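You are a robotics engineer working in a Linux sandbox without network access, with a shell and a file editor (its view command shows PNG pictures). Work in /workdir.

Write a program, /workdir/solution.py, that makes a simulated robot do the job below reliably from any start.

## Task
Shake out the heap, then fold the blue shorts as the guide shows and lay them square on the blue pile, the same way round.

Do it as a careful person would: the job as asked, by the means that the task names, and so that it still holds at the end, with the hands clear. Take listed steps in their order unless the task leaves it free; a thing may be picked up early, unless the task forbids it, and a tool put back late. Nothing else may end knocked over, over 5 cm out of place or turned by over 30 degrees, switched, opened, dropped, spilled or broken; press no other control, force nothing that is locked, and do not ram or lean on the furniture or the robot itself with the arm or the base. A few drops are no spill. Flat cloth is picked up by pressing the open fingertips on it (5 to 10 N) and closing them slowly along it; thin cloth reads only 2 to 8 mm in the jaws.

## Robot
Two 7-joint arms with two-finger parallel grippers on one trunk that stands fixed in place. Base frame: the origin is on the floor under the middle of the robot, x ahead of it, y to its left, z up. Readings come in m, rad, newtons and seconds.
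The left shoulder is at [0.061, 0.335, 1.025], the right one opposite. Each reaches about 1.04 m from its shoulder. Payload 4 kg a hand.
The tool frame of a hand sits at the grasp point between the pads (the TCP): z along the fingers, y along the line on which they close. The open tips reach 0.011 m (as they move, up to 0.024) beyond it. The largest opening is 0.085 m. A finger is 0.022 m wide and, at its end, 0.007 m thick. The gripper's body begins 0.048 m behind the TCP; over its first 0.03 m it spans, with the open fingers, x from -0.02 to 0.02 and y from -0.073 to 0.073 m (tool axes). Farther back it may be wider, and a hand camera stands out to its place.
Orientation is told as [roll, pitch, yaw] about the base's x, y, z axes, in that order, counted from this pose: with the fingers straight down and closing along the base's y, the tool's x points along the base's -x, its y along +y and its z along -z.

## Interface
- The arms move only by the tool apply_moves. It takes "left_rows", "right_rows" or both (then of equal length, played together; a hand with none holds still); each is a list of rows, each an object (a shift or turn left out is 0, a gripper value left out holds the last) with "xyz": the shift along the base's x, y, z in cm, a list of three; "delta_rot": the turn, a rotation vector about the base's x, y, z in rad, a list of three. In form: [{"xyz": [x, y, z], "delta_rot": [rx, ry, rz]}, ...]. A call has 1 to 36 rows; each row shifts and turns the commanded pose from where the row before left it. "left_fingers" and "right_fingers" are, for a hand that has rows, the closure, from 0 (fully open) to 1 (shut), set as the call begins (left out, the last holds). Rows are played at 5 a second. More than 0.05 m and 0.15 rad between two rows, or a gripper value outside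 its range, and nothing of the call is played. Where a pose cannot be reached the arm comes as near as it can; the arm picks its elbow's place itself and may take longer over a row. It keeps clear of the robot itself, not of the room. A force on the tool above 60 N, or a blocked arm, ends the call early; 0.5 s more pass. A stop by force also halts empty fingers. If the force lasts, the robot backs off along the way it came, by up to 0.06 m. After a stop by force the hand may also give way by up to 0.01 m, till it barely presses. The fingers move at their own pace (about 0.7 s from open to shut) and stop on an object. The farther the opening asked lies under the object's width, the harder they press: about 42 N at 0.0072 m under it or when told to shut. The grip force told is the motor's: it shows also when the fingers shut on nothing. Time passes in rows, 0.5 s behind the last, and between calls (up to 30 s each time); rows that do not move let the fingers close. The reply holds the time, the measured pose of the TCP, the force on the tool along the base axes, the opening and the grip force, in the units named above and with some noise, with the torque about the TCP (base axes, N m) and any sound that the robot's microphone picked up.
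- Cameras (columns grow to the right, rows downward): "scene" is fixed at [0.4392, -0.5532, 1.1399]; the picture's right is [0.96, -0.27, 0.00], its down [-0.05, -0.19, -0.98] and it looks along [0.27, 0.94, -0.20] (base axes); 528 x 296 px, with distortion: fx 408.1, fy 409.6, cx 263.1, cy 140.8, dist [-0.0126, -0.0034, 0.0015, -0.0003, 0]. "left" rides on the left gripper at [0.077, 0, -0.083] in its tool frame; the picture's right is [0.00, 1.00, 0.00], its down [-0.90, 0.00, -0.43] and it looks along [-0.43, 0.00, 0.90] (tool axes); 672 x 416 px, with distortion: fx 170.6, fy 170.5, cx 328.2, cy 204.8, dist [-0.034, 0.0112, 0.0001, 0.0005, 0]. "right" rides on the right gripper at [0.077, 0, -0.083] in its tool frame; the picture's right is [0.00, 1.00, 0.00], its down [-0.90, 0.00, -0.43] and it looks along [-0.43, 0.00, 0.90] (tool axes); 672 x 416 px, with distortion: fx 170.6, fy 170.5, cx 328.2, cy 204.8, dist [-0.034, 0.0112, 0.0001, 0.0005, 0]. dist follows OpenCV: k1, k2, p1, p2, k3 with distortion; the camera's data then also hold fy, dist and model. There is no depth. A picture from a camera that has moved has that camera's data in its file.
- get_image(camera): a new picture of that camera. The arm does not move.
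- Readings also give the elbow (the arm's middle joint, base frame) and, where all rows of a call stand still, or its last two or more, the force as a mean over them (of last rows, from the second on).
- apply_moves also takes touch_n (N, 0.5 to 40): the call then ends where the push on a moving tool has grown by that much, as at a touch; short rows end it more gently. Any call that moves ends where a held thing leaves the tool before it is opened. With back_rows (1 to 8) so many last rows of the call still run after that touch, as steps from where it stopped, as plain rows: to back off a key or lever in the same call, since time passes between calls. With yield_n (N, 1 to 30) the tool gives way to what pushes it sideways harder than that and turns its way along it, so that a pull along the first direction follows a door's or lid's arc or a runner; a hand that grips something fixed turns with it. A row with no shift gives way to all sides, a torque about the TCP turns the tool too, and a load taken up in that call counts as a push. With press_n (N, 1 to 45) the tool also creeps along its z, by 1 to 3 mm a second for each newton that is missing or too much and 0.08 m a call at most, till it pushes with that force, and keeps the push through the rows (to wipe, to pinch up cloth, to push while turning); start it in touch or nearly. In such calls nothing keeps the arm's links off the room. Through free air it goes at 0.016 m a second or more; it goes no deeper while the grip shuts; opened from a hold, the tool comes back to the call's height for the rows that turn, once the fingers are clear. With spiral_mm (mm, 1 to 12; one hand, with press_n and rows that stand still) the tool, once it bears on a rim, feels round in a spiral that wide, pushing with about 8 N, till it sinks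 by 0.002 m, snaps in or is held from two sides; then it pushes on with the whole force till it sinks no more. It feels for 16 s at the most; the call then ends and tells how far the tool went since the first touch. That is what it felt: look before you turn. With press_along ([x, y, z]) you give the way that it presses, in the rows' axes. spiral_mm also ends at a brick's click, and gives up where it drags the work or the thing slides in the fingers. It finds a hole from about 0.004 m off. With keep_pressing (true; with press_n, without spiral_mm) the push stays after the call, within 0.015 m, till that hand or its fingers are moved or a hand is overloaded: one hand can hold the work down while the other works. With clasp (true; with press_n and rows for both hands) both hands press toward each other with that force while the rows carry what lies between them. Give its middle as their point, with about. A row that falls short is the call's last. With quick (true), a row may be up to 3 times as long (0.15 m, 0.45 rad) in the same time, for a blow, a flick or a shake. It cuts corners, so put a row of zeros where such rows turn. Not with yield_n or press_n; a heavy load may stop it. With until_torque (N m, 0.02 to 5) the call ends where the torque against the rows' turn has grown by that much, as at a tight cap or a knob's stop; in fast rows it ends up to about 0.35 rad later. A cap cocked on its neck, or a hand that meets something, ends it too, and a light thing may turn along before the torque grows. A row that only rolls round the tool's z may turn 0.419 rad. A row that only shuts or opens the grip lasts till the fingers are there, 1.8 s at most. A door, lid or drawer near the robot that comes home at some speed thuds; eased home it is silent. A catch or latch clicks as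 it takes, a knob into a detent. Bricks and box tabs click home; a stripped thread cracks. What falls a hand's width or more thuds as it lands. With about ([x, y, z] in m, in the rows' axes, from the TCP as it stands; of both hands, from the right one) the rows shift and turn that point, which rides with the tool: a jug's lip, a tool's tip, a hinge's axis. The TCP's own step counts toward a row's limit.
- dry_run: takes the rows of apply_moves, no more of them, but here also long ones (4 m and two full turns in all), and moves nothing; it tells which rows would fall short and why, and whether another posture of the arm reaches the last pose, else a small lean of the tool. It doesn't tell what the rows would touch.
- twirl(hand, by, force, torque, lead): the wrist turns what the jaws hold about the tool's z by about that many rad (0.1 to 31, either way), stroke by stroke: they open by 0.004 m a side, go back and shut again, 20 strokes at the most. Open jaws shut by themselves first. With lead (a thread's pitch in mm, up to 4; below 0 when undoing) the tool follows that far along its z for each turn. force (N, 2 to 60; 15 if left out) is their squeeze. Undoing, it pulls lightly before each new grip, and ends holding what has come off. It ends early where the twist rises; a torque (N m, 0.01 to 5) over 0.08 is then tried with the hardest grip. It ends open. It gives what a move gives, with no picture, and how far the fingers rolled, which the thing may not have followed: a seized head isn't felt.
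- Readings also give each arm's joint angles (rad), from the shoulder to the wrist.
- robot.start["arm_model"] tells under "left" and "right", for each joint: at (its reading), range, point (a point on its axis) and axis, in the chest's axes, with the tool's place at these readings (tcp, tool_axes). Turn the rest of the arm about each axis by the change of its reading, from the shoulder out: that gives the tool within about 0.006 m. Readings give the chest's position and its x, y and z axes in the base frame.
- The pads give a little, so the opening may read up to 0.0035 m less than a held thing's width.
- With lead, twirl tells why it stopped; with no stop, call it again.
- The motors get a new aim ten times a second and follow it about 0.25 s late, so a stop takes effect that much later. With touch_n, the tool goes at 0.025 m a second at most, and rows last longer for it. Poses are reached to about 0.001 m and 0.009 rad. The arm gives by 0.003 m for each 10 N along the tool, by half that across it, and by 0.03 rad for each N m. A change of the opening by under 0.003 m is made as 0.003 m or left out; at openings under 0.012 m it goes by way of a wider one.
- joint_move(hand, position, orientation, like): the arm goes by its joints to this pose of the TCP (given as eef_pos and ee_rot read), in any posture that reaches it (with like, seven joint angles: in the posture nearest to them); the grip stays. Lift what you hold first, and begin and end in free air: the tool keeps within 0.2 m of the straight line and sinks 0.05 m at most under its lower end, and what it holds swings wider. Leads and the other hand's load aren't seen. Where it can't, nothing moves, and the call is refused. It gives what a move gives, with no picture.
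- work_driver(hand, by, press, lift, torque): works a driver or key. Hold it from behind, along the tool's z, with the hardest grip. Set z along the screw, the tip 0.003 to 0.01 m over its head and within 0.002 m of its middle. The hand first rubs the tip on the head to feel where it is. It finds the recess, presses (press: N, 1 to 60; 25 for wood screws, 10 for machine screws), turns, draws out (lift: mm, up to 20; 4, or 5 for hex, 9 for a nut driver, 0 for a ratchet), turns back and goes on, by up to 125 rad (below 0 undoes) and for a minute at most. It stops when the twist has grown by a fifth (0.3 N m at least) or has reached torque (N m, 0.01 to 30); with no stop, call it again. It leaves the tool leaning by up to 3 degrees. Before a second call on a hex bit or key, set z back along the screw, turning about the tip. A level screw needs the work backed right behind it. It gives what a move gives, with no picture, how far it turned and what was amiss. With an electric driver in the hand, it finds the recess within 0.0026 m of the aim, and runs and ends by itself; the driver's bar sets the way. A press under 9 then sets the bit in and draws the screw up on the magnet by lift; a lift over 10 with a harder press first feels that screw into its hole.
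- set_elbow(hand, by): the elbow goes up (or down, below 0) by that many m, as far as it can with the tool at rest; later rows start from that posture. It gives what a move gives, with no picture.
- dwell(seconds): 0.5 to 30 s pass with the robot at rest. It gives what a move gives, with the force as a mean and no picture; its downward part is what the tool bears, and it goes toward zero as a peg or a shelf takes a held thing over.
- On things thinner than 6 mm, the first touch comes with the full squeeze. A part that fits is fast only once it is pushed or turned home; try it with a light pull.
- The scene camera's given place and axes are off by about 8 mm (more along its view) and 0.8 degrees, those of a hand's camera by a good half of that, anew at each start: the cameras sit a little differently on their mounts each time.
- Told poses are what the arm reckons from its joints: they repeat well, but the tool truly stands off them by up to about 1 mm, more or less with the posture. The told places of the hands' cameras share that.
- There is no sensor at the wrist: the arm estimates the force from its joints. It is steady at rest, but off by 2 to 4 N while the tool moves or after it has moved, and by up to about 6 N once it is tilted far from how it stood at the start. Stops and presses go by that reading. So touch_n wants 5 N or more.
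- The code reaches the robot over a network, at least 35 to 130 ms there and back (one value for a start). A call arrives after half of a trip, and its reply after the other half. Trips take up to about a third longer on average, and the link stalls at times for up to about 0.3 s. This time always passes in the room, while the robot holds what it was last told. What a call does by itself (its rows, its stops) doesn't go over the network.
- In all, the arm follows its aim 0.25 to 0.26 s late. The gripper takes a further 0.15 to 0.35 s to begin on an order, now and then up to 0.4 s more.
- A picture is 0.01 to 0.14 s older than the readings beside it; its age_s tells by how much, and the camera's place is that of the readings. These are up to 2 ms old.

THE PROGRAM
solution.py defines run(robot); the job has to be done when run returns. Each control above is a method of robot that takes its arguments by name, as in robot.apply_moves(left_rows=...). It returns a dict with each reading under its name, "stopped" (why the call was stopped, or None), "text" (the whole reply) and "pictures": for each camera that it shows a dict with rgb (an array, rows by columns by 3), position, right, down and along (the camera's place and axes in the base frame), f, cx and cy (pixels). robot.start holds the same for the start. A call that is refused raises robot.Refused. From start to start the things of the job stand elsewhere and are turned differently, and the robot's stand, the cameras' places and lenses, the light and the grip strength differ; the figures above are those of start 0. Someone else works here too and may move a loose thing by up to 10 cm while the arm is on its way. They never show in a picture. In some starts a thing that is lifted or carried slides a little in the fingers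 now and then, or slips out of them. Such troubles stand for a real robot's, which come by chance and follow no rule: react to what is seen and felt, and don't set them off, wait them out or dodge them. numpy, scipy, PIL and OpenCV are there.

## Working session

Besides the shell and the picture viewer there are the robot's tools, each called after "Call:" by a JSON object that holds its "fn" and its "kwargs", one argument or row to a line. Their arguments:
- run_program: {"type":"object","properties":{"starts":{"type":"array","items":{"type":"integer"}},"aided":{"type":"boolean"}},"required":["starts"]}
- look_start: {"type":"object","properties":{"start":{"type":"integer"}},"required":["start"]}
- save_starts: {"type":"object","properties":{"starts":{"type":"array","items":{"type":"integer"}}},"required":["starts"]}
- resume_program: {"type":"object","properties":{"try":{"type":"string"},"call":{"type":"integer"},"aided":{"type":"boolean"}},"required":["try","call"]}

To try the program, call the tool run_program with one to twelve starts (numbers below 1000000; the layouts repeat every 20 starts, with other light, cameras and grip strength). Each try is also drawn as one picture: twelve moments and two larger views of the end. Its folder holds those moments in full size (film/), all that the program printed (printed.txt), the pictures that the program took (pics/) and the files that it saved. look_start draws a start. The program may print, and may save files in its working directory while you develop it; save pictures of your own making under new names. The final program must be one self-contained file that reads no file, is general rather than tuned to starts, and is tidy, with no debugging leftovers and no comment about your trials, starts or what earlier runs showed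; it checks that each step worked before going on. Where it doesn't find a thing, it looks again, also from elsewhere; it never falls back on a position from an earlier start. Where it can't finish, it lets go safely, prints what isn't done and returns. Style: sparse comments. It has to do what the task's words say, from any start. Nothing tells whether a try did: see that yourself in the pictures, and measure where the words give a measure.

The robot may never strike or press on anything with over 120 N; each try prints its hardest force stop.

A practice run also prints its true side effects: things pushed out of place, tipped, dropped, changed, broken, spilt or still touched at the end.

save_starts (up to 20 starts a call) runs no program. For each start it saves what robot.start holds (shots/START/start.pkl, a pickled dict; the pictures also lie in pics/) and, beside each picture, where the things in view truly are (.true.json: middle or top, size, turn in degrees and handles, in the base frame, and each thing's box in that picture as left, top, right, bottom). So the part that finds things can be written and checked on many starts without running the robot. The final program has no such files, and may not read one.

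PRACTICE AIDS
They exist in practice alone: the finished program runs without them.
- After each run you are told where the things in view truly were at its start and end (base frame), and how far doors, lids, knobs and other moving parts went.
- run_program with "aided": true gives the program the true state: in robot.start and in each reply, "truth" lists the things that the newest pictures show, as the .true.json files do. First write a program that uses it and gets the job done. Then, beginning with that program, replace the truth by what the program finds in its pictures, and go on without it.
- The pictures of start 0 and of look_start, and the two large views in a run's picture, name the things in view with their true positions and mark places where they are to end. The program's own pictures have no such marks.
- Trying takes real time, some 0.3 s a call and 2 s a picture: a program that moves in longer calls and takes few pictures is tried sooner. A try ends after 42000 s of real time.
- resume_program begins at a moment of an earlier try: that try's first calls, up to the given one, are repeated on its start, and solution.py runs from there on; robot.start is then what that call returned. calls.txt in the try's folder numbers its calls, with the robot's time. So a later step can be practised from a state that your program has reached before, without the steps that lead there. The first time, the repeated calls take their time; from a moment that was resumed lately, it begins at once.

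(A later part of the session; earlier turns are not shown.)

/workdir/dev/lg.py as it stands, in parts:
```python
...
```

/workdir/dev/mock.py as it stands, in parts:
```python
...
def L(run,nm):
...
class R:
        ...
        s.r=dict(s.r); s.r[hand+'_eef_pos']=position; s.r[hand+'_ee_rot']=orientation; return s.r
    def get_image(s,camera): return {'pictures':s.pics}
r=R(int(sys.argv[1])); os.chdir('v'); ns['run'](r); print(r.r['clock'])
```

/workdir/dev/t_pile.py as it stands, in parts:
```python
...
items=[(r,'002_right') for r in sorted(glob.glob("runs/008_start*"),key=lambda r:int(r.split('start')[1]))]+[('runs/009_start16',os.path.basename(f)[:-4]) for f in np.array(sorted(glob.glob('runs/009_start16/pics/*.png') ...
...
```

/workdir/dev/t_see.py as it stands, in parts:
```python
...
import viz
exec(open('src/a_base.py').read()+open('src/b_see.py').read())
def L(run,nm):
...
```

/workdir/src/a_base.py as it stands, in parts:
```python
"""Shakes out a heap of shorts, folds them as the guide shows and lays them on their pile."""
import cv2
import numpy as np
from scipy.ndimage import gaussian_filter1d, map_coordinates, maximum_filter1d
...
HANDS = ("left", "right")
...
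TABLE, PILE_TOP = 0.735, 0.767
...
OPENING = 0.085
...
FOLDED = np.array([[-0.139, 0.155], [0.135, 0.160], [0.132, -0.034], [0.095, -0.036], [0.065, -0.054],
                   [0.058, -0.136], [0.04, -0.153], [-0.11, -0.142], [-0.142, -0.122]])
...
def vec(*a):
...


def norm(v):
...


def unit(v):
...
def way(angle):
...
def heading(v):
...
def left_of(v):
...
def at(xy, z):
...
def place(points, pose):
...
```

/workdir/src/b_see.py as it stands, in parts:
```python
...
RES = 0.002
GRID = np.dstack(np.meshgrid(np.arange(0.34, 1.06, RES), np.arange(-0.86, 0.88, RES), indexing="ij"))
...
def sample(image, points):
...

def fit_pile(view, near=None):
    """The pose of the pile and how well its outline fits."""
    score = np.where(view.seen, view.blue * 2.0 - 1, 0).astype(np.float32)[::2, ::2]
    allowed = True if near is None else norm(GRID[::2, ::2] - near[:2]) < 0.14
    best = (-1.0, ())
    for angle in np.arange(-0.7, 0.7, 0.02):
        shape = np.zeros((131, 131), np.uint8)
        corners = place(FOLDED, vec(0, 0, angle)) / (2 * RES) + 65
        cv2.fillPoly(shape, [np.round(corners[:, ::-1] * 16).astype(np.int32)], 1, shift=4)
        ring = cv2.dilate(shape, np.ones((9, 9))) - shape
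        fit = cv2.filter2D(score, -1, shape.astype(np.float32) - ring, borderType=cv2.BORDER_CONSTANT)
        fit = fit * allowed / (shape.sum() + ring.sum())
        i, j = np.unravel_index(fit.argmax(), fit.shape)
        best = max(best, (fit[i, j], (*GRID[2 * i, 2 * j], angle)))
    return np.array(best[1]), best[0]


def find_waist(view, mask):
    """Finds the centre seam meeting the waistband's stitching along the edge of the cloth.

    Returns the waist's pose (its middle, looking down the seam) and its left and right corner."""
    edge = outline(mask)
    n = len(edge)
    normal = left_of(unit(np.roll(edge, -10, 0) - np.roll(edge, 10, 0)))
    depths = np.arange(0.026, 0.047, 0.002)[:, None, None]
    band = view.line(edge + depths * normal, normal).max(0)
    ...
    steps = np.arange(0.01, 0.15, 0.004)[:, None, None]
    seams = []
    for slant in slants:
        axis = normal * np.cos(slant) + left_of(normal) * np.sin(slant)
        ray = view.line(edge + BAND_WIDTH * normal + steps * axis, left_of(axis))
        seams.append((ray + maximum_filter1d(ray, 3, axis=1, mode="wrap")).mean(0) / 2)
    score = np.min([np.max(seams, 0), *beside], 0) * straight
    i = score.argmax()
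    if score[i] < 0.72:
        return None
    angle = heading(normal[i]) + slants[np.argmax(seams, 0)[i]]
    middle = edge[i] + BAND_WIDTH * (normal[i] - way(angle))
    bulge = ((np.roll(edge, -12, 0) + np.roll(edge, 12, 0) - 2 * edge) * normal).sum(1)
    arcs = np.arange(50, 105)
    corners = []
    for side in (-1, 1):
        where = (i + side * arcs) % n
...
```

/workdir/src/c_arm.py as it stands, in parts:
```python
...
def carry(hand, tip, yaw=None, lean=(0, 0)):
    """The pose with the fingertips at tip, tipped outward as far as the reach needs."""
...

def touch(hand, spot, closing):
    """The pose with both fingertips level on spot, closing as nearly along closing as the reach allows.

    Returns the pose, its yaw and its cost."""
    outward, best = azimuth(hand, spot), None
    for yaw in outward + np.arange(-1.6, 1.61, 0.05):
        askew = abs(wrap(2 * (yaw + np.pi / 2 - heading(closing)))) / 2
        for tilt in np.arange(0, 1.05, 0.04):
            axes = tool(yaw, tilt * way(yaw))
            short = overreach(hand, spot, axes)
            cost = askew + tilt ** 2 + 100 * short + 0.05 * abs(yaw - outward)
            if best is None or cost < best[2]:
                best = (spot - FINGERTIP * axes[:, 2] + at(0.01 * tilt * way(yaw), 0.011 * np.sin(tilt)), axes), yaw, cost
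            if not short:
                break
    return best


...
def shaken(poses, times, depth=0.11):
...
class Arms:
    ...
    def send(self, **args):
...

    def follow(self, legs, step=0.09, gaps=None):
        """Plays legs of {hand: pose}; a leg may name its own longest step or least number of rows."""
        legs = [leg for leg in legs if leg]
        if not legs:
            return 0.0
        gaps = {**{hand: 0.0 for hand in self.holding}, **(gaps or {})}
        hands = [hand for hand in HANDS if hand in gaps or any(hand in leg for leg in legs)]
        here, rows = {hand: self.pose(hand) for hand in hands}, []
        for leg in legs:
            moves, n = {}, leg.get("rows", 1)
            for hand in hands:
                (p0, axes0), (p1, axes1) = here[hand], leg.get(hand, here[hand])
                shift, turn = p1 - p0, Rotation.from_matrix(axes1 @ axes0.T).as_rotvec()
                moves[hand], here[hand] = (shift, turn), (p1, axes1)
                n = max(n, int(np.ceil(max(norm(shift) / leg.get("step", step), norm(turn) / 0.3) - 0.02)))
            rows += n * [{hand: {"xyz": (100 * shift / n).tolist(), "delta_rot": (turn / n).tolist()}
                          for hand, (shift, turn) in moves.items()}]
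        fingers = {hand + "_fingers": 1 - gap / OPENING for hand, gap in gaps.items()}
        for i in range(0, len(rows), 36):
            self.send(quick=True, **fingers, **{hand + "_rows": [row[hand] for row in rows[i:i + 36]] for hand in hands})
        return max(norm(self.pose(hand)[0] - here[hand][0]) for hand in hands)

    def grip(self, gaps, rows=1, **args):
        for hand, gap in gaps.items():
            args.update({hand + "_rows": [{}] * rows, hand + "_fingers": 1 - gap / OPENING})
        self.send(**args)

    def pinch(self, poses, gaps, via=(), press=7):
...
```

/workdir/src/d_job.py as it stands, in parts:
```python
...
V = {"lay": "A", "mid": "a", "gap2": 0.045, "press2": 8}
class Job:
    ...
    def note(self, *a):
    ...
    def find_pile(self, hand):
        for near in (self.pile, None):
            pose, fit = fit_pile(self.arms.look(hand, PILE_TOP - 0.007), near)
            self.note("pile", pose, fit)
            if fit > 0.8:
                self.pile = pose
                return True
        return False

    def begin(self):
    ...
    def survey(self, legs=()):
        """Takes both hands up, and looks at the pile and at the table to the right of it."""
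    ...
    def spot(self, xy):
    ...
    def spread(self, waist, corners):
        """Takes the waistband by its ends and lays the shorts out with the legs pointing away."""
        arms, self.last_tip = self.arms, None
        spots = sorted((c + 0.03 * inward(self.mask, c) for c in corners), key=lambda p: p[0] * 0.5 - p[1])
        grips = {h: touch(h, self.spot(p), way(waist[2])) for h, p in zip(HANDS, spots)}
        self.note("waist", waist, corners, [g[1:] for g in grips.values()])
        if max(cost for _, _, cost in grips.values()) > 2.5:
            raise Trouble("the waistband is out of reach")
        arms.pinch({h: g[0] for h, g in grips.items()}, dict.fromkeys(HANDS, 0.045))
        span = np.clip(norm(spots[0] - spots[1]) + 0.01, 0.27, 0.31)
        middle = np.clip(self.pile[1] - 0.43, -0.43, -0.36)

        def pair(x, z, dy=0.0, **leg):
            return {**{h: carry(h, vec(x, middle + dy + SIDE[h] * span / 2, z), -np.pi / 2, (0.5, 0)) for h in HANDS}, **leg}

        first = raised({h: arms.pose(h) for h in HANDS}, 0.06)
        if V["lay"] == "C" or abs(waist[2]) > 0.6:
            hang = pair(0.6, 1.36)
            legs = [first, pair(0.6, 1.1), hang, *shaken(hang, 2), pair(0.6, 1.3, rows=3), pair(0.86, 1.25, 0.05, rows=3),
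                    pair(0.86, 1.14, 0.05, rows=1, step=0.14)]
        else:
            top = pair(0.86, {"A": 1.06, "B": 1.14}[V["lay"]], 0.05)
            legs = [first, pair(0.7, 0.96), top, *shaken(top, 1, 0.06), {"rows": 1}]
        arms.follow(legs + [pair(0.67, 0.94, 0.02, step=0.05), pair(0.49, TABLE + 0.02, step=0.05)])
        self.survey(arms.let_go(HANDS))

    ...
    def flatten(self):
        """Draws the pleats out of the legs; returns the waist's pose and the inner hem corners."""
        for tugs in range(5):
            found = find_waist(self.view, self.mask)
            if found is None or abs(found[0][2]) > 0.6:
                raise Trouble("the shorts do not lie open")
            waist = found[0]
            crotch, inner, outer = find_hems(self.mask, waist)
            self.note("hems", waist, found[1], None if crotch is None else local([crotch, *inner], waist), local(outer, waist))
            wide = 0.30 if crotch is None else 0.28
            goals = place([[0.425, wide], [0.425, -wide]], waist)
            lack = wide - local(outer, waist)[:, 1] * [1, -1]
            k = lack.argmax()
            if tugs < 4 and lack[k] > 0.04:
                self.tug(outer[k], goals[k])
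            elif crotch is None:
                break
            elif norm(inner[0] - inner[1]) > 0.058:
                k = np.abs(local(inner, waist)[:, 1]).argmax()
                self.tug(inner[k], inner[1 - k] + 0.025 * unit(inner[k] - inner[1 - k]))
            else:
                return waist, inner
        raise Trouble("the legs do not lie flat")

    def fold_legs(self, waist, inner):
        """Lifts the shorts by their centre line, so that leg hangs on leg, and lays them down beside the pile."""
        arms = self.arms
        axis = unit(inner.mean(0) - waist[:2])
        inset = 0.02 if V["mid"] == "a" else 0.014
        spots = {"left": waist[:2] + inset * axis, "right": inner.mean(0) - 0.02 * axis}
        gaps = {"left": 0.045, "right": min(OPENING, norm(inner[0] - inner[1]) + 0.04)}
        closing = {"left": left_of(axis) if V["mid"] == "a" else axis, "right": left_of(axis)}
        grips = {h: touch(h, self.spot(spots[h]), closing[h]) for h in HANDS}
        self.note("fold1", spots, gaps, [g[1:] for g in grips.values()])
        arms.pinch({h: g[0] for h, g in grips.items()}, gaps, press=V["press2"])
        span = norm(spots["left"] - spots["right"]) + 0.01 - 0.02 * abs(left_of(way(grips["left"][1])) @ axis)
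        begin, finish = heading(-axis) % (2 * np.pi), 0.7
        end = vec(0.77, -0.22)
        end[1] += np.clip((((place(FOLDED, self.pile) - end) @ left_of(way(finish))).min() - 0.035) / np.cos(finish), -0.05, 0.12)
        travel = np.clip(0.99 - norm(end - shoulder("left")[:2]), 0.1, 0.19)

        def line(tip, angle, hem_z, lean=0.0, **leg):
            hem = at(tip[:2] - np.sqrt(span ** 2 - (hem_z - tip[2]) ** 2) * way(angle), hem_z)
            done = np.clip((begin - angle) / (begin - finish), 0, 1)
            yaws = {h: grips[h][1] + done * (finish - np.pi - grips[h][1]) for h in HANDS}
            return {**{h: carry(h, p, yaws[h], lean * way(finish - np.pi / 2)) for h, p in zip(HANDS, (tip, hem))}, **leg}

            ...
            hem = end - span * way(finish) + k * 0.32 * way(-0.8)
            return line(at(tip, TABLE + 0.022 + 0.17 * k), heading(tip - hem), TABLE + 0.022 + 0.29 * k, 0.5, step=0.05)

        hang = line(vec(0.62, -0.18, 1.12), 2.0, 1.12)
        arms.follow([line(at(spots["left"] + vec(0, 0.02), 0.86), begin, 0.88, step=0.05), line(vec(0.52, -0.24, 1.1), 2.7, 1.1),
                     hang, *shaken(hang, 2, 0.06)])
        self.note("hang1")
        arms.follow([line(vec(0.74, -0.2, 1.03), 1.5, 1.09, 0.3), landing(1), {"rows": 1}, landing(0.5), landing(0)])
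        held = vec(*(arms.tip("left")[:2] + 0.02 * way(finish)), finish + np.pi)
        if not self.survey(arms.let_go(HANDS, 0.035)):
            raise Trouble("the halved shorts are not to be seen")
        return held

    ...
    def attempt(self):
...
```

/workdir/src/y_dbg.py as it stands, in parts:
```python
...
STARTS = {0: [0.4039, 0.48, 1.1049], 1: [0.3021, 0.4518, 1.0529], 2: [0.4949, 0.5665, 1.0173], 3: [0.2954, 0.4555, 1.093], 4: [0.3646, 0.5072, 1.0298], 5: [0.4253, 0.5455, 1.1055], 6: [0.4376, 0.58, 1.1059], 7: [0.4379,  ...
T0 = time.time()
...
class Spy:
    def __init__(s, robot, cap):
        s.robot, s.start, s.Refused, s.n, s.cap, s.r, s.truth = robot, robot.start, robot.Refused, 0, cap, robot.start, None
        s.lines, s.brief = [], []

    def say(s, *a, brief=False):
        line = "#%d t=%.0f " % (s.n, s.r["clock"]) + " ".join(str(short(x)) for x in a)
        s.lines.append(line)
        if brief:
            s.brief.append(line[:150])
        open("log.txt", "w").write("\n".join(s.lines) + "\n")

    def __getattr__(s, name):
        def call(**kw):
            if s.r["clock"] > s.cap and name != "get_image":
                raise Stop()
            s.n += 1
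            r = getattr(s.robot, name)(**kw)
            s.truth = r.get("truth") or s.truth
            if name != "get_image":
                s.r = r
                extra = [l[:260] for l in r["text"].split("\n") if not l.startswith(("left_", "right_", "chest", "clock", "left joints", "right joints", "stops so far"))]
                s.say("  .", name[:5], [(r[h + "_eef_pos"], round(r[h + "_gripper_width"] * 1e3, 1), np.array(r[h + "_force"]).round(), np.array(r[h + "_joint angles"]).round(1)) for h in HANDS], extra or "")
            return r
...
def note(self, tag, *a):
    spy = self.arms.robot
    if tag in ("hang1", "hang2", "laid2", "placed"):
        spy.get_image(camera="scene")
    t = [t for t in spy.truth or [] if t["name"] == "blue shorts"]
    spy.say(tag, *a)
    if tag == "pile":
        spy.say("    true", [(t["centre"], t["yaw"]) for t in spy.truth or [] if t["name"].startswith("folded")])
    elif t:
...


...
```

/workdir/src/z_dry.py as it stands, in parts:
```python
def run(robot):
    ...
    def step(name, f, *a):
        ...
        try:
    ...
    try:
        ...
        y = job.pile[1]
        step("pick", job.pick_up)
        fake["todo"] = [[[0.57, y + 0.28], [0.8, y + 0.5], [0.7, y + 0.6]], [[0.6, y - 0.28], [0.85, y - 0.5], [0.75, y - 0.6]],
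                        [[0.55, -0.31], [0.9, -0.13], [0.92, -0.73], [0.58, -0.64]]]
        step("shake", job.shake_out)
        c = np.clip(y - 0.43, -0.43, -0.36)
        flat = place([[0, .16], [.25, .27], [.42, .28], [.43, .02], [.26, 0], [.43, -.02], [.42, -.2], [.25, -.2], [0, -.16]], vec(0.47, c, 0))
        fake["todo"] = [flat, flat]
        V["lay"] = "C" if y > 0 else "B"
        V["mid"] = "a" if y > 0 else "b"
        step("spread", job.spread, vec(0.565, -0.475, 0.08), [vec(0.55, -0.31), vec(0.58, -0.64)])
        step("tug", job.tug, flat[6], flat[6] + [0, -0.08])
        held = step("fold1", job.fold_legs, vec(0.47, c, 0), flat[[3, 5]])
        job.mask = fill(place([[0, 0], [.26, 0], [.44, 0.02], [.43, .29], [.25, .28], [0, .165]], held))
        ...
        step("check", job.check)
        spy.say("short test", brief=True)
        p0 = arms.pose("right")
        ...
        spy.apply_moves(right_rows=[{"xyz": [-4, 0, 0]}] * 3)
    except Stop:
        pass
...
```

View /workdir/v/b.png

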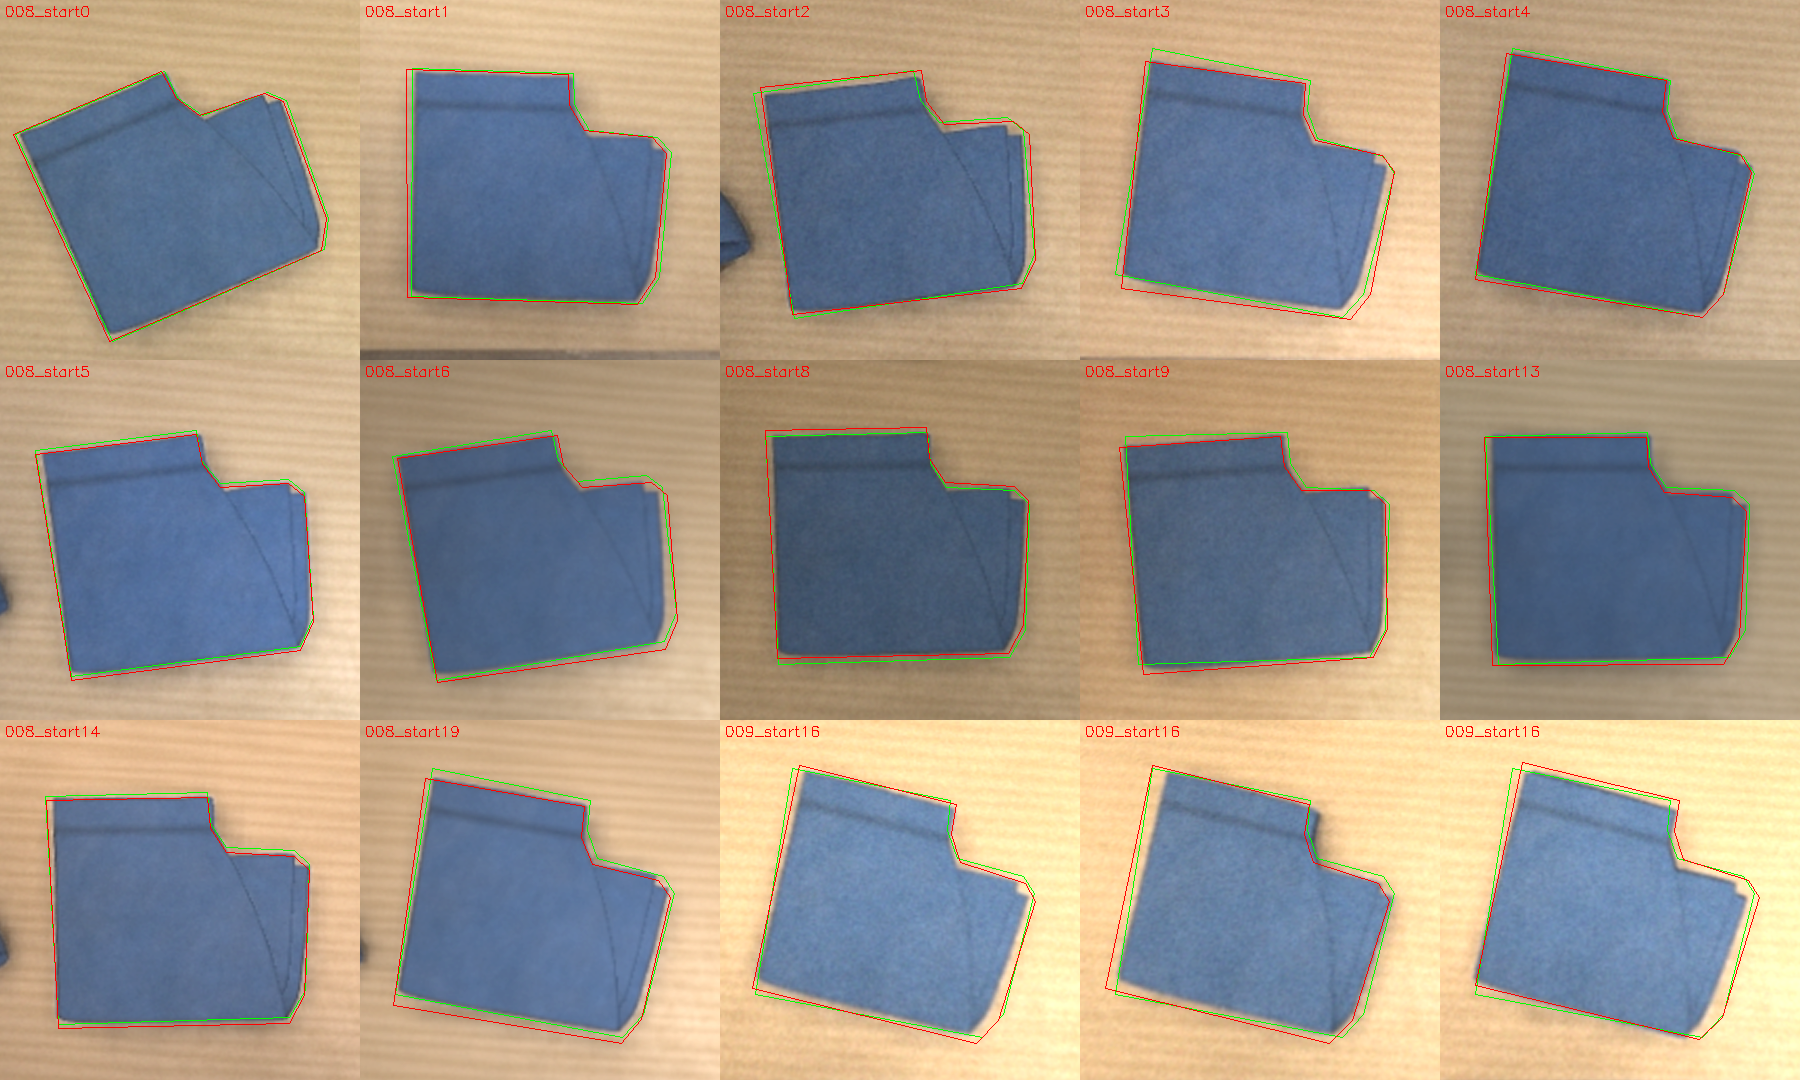

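```bash
cd /workdir; python3 - <<'E'
s=open('src/b_see.py').read()
a=s.index("def fit_pile"); b=s.index("def find_waist")
s=s[:a]+'''def rim(view, pose):
    """Points round the folded shape at pose, their outward normals, and how far beyond each the blue reaches."""
    corners = place(FOLDED, pose)
    sides = [(a + k * (b - a), left_of(unit(b - a))) for a, b in zip(corners, np.roll(corners, -1, 0))
             for k in np.arange(0.015, norm(b - a) - 0.012, 0.01) / norm(b - a)]
    points, normals = map(np.array, zip(*sides))
    blue = sample(view.blue, points + np.arange(-0.03, 0.04, 0.001)[:, None, None] * normals)
    return points, normals, blue.sum(0) * 0.001 - 0.03


def fit_pile(view, near=None):
    """The pose of the pile and the share of its outline that is seen there."""
    score = np.where(view.seen, view.blue * 2.0 - 1, 0).astype(np.float32)[::2, ::2]
    allowed = True if near is None else norm(GRID[::2, ::2] - near[:2]) < 0.14
    best = (-1.0, ())
    for angle in np.arange(-0.8, 0.8, 0.05):
        shape = np.zeros((131, 131), np.uint8)
        corners = place(0.96 * FOLDED, vec(0, 0, angle)) / (2 * RES) + 65
        cv2.fillPoly(shape, [np.round(corners[:, ::-1] * 16).astype(np.int32)], 1, shift=4)
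        ring = cv2.dilate(shape, np.ones((9, 9))) - shape
        fit = cv2.filter2D(score, -1, shape.astype(np.float32) - ring, borderType=cv2.BORDER_CONSTANT)
        fit = fit * allowed / (shape.sum() + ring.sum())
        i, j = np.unravel_index(fit.argmax(), fit.shape)
        best = max(best, (fit[i, j], (*GRID[2 * i, 2 * j], angle)))
    pose, grown = np.array(best[1]), -0.005
    for _ in range(5):
        points, normals, beyond = rim(view, pose)
        weight = 1 / (1 + ((beyond - grown) / 0.006) ** 2)
        terms = np.column_stack([normals, (left_of(points - pose[:2]) * normals).sum(1), np.ones(len(points))])
        *change, grown = np.linalg.lstsq(terms * weight[:, None], beyond * weight, rcond=None)[0]
        pose += change
    return pose, np.mean(np.abs(beyond - np.clip(grown, -0.012, 0.003)) < 0.007)


'''+s[b:]
open('src/b_see.py','w').write(s)

s=open('src/c_arm.py').read()
a=s.index("    def follow("); b=s.index("    def grip(")
s=s[:a]+'''    def follow(self, legs, step=0.09, gaps=None):
        """Plays legs of {hand: pose}; a leg may name its own longest step or least number of rows.

        Returns how far a hand ended from its goal."""
        legs = [leg for leg in legs if leg]
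        gaps = {**dict.fromkeys(self.holding, 0.0), **(gaps or {})}
        fingers = {hand + "_fingers": 1 - gap / OPENING for hand, gap in gaps.items()}
        goals = {hand: leg[hand] for leg in legs for hand in HANDS if hand in leg}
        while legs:
            here, rows, ends = {hand: self.pose(hand) for hand in {*goals, *gaps}}, [], []
            for leg in legs:
                moves, n = {}, leg.get("rows", 1)
                for hand, (p0, axes0) in here.items():
                    p1, axes1 = here[hand] = leg.get(hand, here[hand])
                    shift, turn = moves[hand] = p1 - p0, Rotation.from_matrix(axes1 @ axes0.T).as_rotvec()
                    n = max(n, int(np.ceil(max(norm(shift) / leg.get("step", step), norm(turn) / 0.3) - 0.02)))
                if len(rows) + n > 36:
                    break
                rows += n * [{hand: {"xyz": (100 * shift / n).tolist(), "delta_rot": (turn / n).tolist()}
                              for hand, (shift, turn) in moves.items()}]
                ends.append(len(rows))
            self.send(quick=True, **fingers, **{hand + "_rows": [row[hand] for row in rows] for hand in here})
            short = re.search(r"out of reach.*?row (\\d+)", self.now["text"])
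            legs = legs[1 + np.searchsorted(ends, int(short[1]) if short else len(rows)):]
        return max((norm(self.pose(hand)[0] - p) for hand, (p, _) in goals.items()), default=0.0)

'''+s[b:]
s=s.replace("def touch(hand, spot, closing):","def touch(hand, spot, closing, least_tilt=0.0):").replace("np.arange(0, 1.05, 0.04)","np.arange(least_tilt, 1.05, 0.04)")
open('src/c_arm.py','w').write(s)
s=open('src/a_base.py').read()
s=s.replace("import cv2\n","import re\n\nimport cv2\n")
open('src/a_base.py','w').write(s)

s=open('src/d_job.py').read()
s=s.replace("if fit > 0.8:","if fit > 0.6:")
s=s.replace('''        closing = {"left": left_of(axis) if V["mid"] == "a" else axis, "right": left_of(axis)}
        grips = {h: touch(h, self.spot(spots[h]), closing[h]) for h in HANDS}''','''        closing = {"left": way(0.75) if V["mid"] == "a" else axis, "right": left_of(axis)}
        grips = {h: touch(h, self.spot(spots[h]), closing[h], 0.7 if h == "left" else 0.55) for h in HANDS}''')
a=s.index("        def line(tip, angle"); b=s.index("        held = vec(*(arms.tip")
s=s[:a]+'''        def line(tip, angle, hem_z, **leg):
            hem = at(tip[:2] - np.sqrt(span ** 2 - (hem_z - tip[2]) ** 2) * way(angle), hem_z)
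            done = np.clip((begin - angle) / (begin - finish), 0, 1)
            for h, p, tilt in zip(HANDS, (tip, hem), (0.7, 0.55)):
                yaw = grips[h][1]
                leg[h] = carry(h, p, yaw + done * (finish - np.pi - yaw), (tilt - 0.15 * done) * way(yaw + done * (finish - np.pi / 2 - yaw)))
            return leg

        def landing(k):
            tip = end + k * travel * way(-0.95)
            hem = end - span * way(finish) + k * 0.32 * way(-0.8)
            return line(at(tip, TABLE + 0.034 + 0.16 * k), heading(tip - hem), TABLE + 0.024 + 0.29 * k, step=0.05)

        hang = line(vec(0.62, -0.18, 1.12), 2.0, 1.12)
        arms.follow([line(at(spots["left"] + vec(0, 0.05), 0.83), begin - 0.12, 0.87, step=0.05),
                     line(vec(0.51, -0.24, 1.0), 2.7, 1.08), hang, *shaken(hang, 2, 0.06)])
        self.note("hang1")
        arms.follow([line(vec(0.74, -0.2, 1.03), 1.5, 1.09), landing(1), {"rows": 1}, landing(0.5), landing(0)])
'''+s[b:]
s=s.replace(".min() - 0.035) / np.cos(finish)",".min() - 0.05) / np.cos(finish)")
open('src/d_job.py','w').write(s)
s=open('src/y_dbg.py').read()
s=s.replace("s.lines, s.brief = [], []","s.lines, s.brief, s.pics = [], [], 0").replace('''            if name != "get_image":
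                s.r = r''','''            if name == "get_image":
                s.pics += 1
            else:
                s.r = r''').replace('"#%d t=%.0f " % (s.n, s.r["clock"])','"#%d t=%.0f " % (s.n, s.r["clock"])').replace("spy.say(tag, *a)","spy.say(tag, 'p%d' % (spy.pics - 1), *a)")
open('src/y_dbg.py','w').write(s)
s=open('src/z_dry.py').read()
s=s.replace('''        step("pick", job.pick_up)
''','').replace('''        step("shake", job.shake_out)
''','')
s=s[:s.index('        step("spread"')]+s[s.index('        held = step'):s.index('        spy.say("short test"')]+s[s.index("    except Stop"):]
s=s.replace('''        held = step''','''        job.survey()
        held = step''').replace('fake["todo"] = [flat, flat]','fake["todo"] = []').replace('V["mid"] = "a" if y > 0 else "b"','V["mid"] = "a" if int(round(robot.start["left_eef_pos"][0] * 1e4)) % 2 else "b"; spy.say(V, brief=True)')
open('src/z_dry.py','w').write(s)
E
python3 dev/t_pile.py; cat src/a_base.py src/b_see.py src/c_arm.py src/d_job.py src/y_dbg.py src/z_dry.py > solution.py; python3 dev/mock.py 5
```

```text
0 [ 0.002 -0.   ] -0.8 1.0
1 [ 0.001 -0.002] -0.9 1.0
2 [-0.002  0.005] -0.3 1.0
3 [0.007 0.003] -1.3 1.0
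4 [ 0.004 -0.001] -0.5 1.0
5 [ 0.003 -0.001] -1.0 1.0
6 [0.005 0.007] -0.6 1.0
8 [-0.001  0.001] -0.8 1.0
9 [ 0.005 -0.   ] -0.6 1.0
13 [ 0.006 -0.002] -0.6 1.0
14 [ 0.004 -0.   ] -1.4 1.0
19 [ 0.009 -0.001] -0.8 1.0
16 [0.003 0.002] -0.8 1.0
16 [ 0.003 -0.007] -0.9 0.978
16 [-0.003  0.007] -1.8 1.0
#4 t=1 {'lay': 'C', 'mid': 'a', 'gap2': 0.045, 'press2': 8}
survey@2
fold1@2
survey@18
fold2@18
placed@34
34.199999999999996
```

Call:
{"fn": "run_program", "kwargs": {
  "starts": [0,2,16,1],
  "aided": true
}}

```text
start 0: the program ran to its end; ended at 66 s after 30 calls; force stops 0; side effects: none; picture: runs/010_start0/film.png
truly, at the start (base frame, m): blue shorts middle [0.641, 0.435, 0.767], its own corners (two of the hem, then the upper outer ends) [[0.619, 0.484, 0.736], [0.604, 0.354, 0.736], [0.617, 0.365, 0.763], [0.591, 0.42, 0.737]], the middle of its top edge [0.672, 0.358, 0.803], 21% lying open; folded blue shorts middle [0.688, -0.013, 0.759], turned -66.0 degrees; folded blue shorts middle [0.669, -0.005, 0.743], turned -67.0 degrees
truly, at the end (base frame, m): blue shorts middle [0.641, 0.435, 0.767], its own corners (two of the hem, then the upper outer ends) [[0.619, 0.484, 0.736], [0.604, 0.354, 0.736], [0.617, 0.365, 0.763], [0.591, 0.42, 0.737]], the middle of its top edge [0.672, 0.358, 0.803], 21% lying open; folded blue shorts middle [0.688, -0.013, 0.759], turned -66.0 degrees; folded blue shorts middle [0.669, -0.005, 0.743], turned -67.0 degrees
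#4 t=19 {'lay': 'B', 'mid': 'a', 'gap2': 0.045, 'press2': 8}
survey@22(0.21)
fold1@22
survey@44(0.21)
fold2@44
placed@66

start 2: the program ran to its end; ended at 67 s after 30 calls; force stops 0; side effects: none; picture: runs/010_start2/film.png
truly, at the start (base frame, m): blue shorts middle [0.641, 0.435, 0.767], its own corners (two of the hem, then the upper outer ends) [[0.62, 0.484, 0.736], [0.604, 0.354, 0.736], [0.617, 0.365, 0.763], [0.591, 0.42, 0.737]], the middle of its top edge [0.672, 0.358, 0.803], 21% lying open; folded blue shorts middle [0.668, 0.08, 0.759], turned -83.0 degrees; folded blue shorts middle [0.659, 0.079, 0.743], turned -84.0 degrees
truly, at the end (base frame, m): blue shorts middle [0.641, 0.435, 0.767], its own corners (two of the hem, then the upper outer ends) [[0.62, 0.484, 0.736], [0.604, 0.354, 0.736], [0.617, 0.365, 0.763], [0.591, 0.42, 0.737]], the middle of its top edge [0.672, 0.358, 0.803], 21% lying open; folded blue shorts middle [0.668, 0.08, 0.759], turned -83.0 degrees; folded blue shorts middle [0.659, 0.079, 0.743], turned -84.0 degrees
#4 t=18 {'lay': 'C', 'mid': 'a', 'gap2': 0.045, 'press2': 8}
survey@21(0.21)
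fold1@21
survey@44(0.21)
fold2@44
placed@67

start 16: the program ran to its end; ended at 67 s after 30 calls; force stops 0; side effects: none; picture: runs/010_start16/film.png
truly, at the start (base frame, m): blue shorts middle [0.641, 0.435, 0.767], its own corners (two of the hem, then the upper outer ends) [[0.62, 0.484, 0.736], [0.604, 0.354, 0.736], [0.617, 0.365, 0.763], [0.591, 0.42, 0.737]], the middle of its top edge [0.672, 0.358, 0.803], 21% lying open; folded blue shorts middle [0.666, -0.045, 0.759], turned -103.0 degrees; folded blue shorts middle [0.66, -0.038, 0.743], turned -104.0 degrees
truly, at the end (base frame, m): blue shorts middle [0.641, 0.435, 0.767], its own corners (two of the hem, then the upper outer ends) [[0.62, 0.484, 0.736], [0.604, 0.354, 0.736], [0.617, 0.365, 0.763], [0.591, 0.42, 0.737]], the middle of its top edge [0.672, 0.358, 0.803], 21% lying open; folded blue shorts middle [0.666, -0.045, 0.759], turned -103.0 degrees
#4 t=18 {'lay': 'B', 'mid': 'b', 'gap2': 0.045, 'press2': 8}
survey@22(0.21)
fold1@22
survey@44(0.21)
fold2@44
placed@67

start 1: the program ran to its end; ended at 66 s after 30 calls; force stops 0; side effects: none; picture: runs/010_start1/film.png
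truly, at the start (base frame, m): blue shorts middle [0.641, 0.435, 0.767], its own corners (two of the hem, then the upper outer ends) [[0.62, 0.484, 0.736], [0.604, 0.354, 0.736], [0.617, 0.365, 0.763], [0.591, 0.42, 0.737]], the middle of its top edge [0.672, 0.358, 0.803], 21% lying open; folded blue shorts middle [0.639, -0.03, 0.759], turned -91.0 degrees; folded blue shorts middle [0.628, -0.035, 0.743], turned -92.0 degrees
truly, at the end (base frame, m): blue shorts middle [0.641, 0.435, 0.767], its own corners (two of the hem, then the upper outer ends) [[0.62, 0.484, 0.736], [0.604, 0.354, 0.736], [0.617, 0.365, 0.763], [0.591, 0.42, 0.737]], the middle of its top edge [0.672, 0.358, 0.803], 21% lying open; folded blue shorts middle [0.639, -0.03, 0.759], turned -91.0 degrees; folded blue shorts middle [0.628, -0.035, 0.743], turned -92.0 degrees
#4 t=19 {'lay': 'B', 'mid': 'a', 'gap2': 0.045, 'press2': 8}
survey@22(0.21)
fold1@22
survey@44(0.21)
fold2@44
placed@66
```

```bash
cd /workdir; grep -h "row " runs/010_*/log.txt | cut -c1-60,300-600; python3 dev/lg.py 010 1 8 30 | grep -v " true " | cut -c1-200
```

```text
#8 25 | 0.485 -0.429 0.767 w45.2 F1 q 1.1 1.3 -0.1 0.8 0.6 0.5 -0.7 | 0.874 -0.432 0.768 w80.5 F1 q -0.0 1.2 0.3 0.9 -0.6 0.6 0.5 
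#9 26 | 0.485 -0.429 0.767 w45.2 F1 q 1.1 1.3 -0.1 0.8 0.6 0.5 -0.7 | 0.874 -0.432 0.768 w80.5 F1 q -0.0 1.2 0.3 0.9 -0.6 0.6 0.5 
#10 28 | 0.485 -0.429 0.767 w0.0 F1 q 1.1 1.3 -0.1 0.8 0.6 0.5 -0.7 | 0.874 -0.432 0.768 w0.0 F0 q -0.0 1.2 0.3 0.9 -0.6 0.6 0.5 
#11 32 | 0.613 -0.171 1.134 w0.0 F2 q 0.4 0.8 -0.9 0.8 0.7 1.1 0.5 | 0.772 -0.526 1.135 w0.0 F1 q -0.0 0.8 0.7 0.7 -0.5 1.3 -0.7 
#12 t=32 hang1 p3
#13 38 | 0.763 -0.154 0.788 w0.0 F1 q 0.3 1.4 -1.0 0.6 1.0 0.8 1.6 | 0.470 -0.406 0.779 w0.0 F0 q 0.5 0.7 0.6 2.3 -1.0 0.0 -1.5 
#14 39 | 0.762 -0.154 0.788 w34.8 F1 q 0.3 1.4 -1.0 0.6 1.0 0.8 1.6 | 0.470 -0.406 0.779 w34.8 F0 q 0.5 0.7 0.6 2.3 -1.0 0.0 -1.5 
#15 41 | 0.753 -0.145 0.899 w34.8 F1 q 0.3 1.3 -1.0 0.6 0.9 1.0 1.6 | 0.463 -0.398 0.892 w34.8 F1 q 1.0 0.6 1.3 2.2 -0.7 0.5 -1.7 
#16 44 | 0.541 0.008 1.158 w85.3 F1 q 1.0 0.6 0.8 0.8 -0.4 1.7 -0.4 | 0.539 -0.420 1.160 w85.3 F1 q -0.1 0.3 0.2 1.2 -0.1 1.5 0.3 
#17 t=44 pile p4 [0.64, -0.024, -0.031] 1.0
#18 t=44 survey p5 0.035
#18 t=44 ===== fold2
#18 t=44 fold2 p5 [0.785, -0.149, 3.842] [0.781, -0.353, 6.923] [[0.583, -0.319], [0.751, -0.546]] 0.025
#19 48 | 0.595 -0.334 0.770 w45.2 F2 q 1.0 1.3 0.4 0.7 -0.6 0.8 0.3 | 0.736 -0.524 0.766 w45.2 F1 q -0.2 1.3 0.3 0.6 -0.3 1.3 -0.5 
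#20 49 | 0.595 -0.334 0.770 w45.2 F2 q 1.0 1.3 0.4 0.7 -0.6 0.8 0.3 | 0.736 -0.524 0.766 w45.2 F1 q -0.2 1.3 0.3 0.6 -0.3 1.3 -0.5 
#21 51 | 0.594 -0.334 0.770 w0.0 F1 q 1.0 1.3 0.4 0.7 -0.6 0.7 0.3 | 0.736 -0.525 0.766 w0.0 F1 q -0.2 1.3 0.3 0.6 -0.3 1.3 -0.5 
#22 55 | 0.735 0.099 1.118 w0.0 F5 q 0.5 0.8 0.5 0.6 -0.3 1.4 1.4 | 0.728 -0.141 1.119 w0.0 F0 q 0.5 0.7 0.5 0.7 -0.3 1.4 -1.8 
#23 t=55 hang2 p6
#24 59 | 0.514 0.106 0.802 w0.0 F1 q 1.1 0.8 0.5 2.3 -0.4 -0.4 1.2 | 0.507 -0.133 0.801 w0.0 F1 q 1.1 0.8 0.5 2.3 -0.4 -0.5 -2.0 
#25 t=59 laid2 p7
#26 60 | 0.514 0.106 0.802 w30.0 F1 q 1.1 0.8 0.5 2.3 -0.4 -0.4 1.2 | 0.506 -0.133 0.801 w30.0 F1 q 1.1 0.8 0.5 2.3 -0.4 -0.5 -2.0 
#27 63 | 0.498 0.106 0.910 w30.0 F1 q 1.4 0.5 0.9 2.3 -0.5 -0.1 1.4 | 0.489 -0.133 0.910 w30.0 F2 q 1.5 0.5 1.0 2.3 -0.6 -0.1 -1.7 
#27 t=63 ===== check
#28 66 | 0.539 0.450 1.160 w85.3 F3 q 0.5 0.5 1.3 1.2 -0.6 1.6 0.7 | 0.541 -0.024 1.159 w85.3 F1 q 0.8 0.5 0.5 0.8 -0.2 1.7 -0.5 
#30 t=66 placed p9
```

```bash
cd /workdir; cat > src/z_exp.py <<'E'


def variant(k):
    return {"lay": "ABC"[k % 3], "mid": "ab"[k // 3 % 2], "gap2": (0.04, 0.06)[k % 2], "press2": (7, 10)[k // 6 % 2]}


def run(robot):
    k = min(STARTS, key=lambda i: norm(vec(*STARTS[i]) - robot.start["left_eef_pos"]))
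    V.update(variant(k))
    spy = Spy(robot, 245)
    spy.say(k, V, brief=True)
    job = Job(spy)
    try:
        job.begin()
        for _ in range(8):
            try:
                job.attempt()
                break
            except Trouble as trouble:
                spy.say("TROUBLE", str(trouble)[:70], brief=True)
    except Stop:
        pass
    except Exception:
        spy.brief.append(traceback.format_exc()[-700:])
    print(" | ".join(spy.brief), "real", int(time.time() - T0))
E
cat > dev/mk.sh <<'E'
cat src/a_base.py src/b_see.py src/c_arm.py src/d_job.py src/y_dbg.py src/z_exp.py > solution.py
E
sh dev/mk.sh; python3 - <<'E'
# mock with a hem-hem picture, then a flat picture, for the survey
import subprocess
s=open('/workdir/dev/mock.py').read()
s=s.replace("def get_image(s,camera): return {'pictures':s.pics}","""def get_image(s,camera):
        if len(sys.argv)>2 and s.r['clock']>1.5:
            seq=[(0,'left','003_left'),(8,'right','012_right'),(22,'left','025_left'),(40,'right','037_right')]
            for t,c,n in seq:
                if s.r['clock']>t: s.pics[c]=L('/workdir/runs/008_start5',n if n!='012_right' else '015_right')
            if s.r['clock']>40: s.pics['left']=L('/workdir/runs/008_start5','003_left')
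            if s.r['clock']>55: s.pics['right']=L('/workdir/runs/007_start2','055_right')
        return {'pictures':s.pics}""")
open('/workdir/dev/mock.py','w').write(s)
E
ls runs/008_start5/pics | grep png | tr '\n' ' '; sed -i 's/score\[i\] < 0.72/score[i] < 0.5/' solution.py; python3 dev/mock.py 5 1; grep -v "  \. " v/log.txt | grep -v true | cut -c1-250 | head -30; sh dev/mk.sh
```

```text
000_left.png 000_right.png 000_scene.png 002_right.png 003_left.png 012_right.png 015_right.png 022_left.png 025_left.png 037_right.png #0 t=0 5 {'lay': 'C', 'mid': 'b', 'gap2': 0.06, 'press2': 7} | survey@46 | survey@60 | survey@70 | survey@79 | survey@89 | survey@99 | survey@107 | #83 t=107 TROUBLE the legs do not lie flat | survey@108 | survey@123 | survey@132 | survey@142 | survey@152 | survey@161 | survey@170 | #140 t=170 TROUBLE the legs do not lie flat | survey@218 | survey@233 | survey@243 real 8
245.80000000000013
#0 t=0 5 {'lay': 'C', 'mid': 'b', 'gap2': 0.06, 'press2': 7}
#4 t=1 pile p0 [0.67, 0.055, 0.122] 1.0
#6 t=2 heap p1 left [0.6, 0.284]
#12 t=16 trailed p2 [0.582, 0.362] 0.0
#20 t=32 trailed p3 [0.622, -0.278] 0.0
#23 t=35 span p3 0.53
#28 t=46 pile p4 [0.668, 0.072, 0.131] 0.967
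#29 t=46 survey p5 0.168
#29 t=46 waist p5 [0.532, -0.503, 0.086] [[0.51, -0.319], [0.549, -0.676]] [[-1.459, 0.245], [-1.462, 0.068]]
#37 t=60 pile p6 [0.668, 0.072, 0.131] 0.967
#38 t=60 survey p7 0.161
#38 t=60 hems p7 [0.436, -0.492, -0.0] [[0.437, -0.301], [0.439, -0.677]] [[0.21, 0.012], [0.366, 0.04], [0.388, -0.02]] [[0.378, 0.284], [0.384, -0.131]]
#46 t=70 pile p8 [0.668, 0.072, 0.131] 0.967
#47 t=70 survey p9 0.161
#47 t=70 hems p9 [0.436, -0.492, -0.0] [[0.437, -0.301], [0.439, -0.677]] [[0.21, 0.012], [0.366, 0.04], [0.388, -0.02]] [[0.378, 0.284], [0.384, -0.131]]
#55 t=79 pile p10 [0.668, 0.072, 0.131] 0.967
#56 t=79 survey p11 0.161
#56 t=79 hems p11 [0.436, -0.492, -0.0] [[0.437, -0.301], [0.439, -0.677]] [[0.21, 0.012], [0.366, 0.04], [0.388, -0.02]] [[0.378, 0.284], [0.384, -0.131]]
#64 t=89 pile p12 [0.668, 0.072, 0.131] 0.967
#65 t=89 survey p13 0.161
#65 t=89 hems p13 [0.436, -0.492, -0.0] [[0.437, -0.301], [0.439, -0.677]] [[0.21, 0.012], [0.366, 0.04], [0.388, -0.02]] [[0.378, 0.284], [0.384, -0.131]]
#73 t=99 pile p14 [0.668, 0.072, 0.131] 0.967
#74 t=99 survey p15 0.161
#74 t=99 hems p15 [0.436, -0.492, -0.0] [[0.437, -0.301], [0.439, -0.677]] [[0.21, 0.012], [0.366, 0.04], [0.388, -0.02]] [[0.378, 0.284], [0.384, -0.131]]
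#82 t=107 pile p16 [0.668, 0.072, 0.131] 0.967
#83 t=107 survey p17 0.161
#83 t=107 TROUBLE the legs do not lie flat
#85 t=108 pile p18 [0.668, 0.072, 0.131] 0.967
#86 t=108 survey p19 0.161
#86 t=108 waist p19 [0.436, -0.492, -0.0] [[0.437, -0.301], [0.439, -0.677]] [[-1.565, 0.091], [-1.578, 0.052]]
```

```bash
cd /workdir; python3 - <<'E'
s=open('src/b_see.py').read()
s=s.replace("def find_waist(view, mask):","def find_waist(view, mask, least=0.72):").replace("score[i] < 0.72","score[i] < least")
open('src/b_see.py','w').write(s)
s=open('src/d_job.py').read()
s=s.replace("""            found = find_waist(self.view, self.mask)
            if found is None or abs(found[0][2]) > 0.6:""","""            found = find_waist(self.view, self.mask, 0.5)
            if found is None or abs(found[0][2]) > 0.6 or found[0][0] > 0.6:""")
s=s.replace("norm(spots[0] - spots[1]) + 0.01, 0.27, 0.31)","norm(spots[0] - spots[1]) + 0.005, 0.28, 0.33)")
open('src/d_job.py','w').write(s)
E
sh dev/mk.sh; python3 dev/mock.py 5 1 | cut -c1-300
```

```text
#0 t=0 5 {'lay': 'C', 'mid': 'b', 'gap2': 0.06, 'press2': 7} | survey@46 | survey@60 | survey@70 | survey@79 | survey@89 | survey@99 | survey@107 | #83 t=107 TROUBLE the legs do not lie flat | survey@108 | survey@157 | #111 t=157 TROUBLE the waistband does not show | survey@157 | survey@188 | #130 t
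246.60000000000005
```

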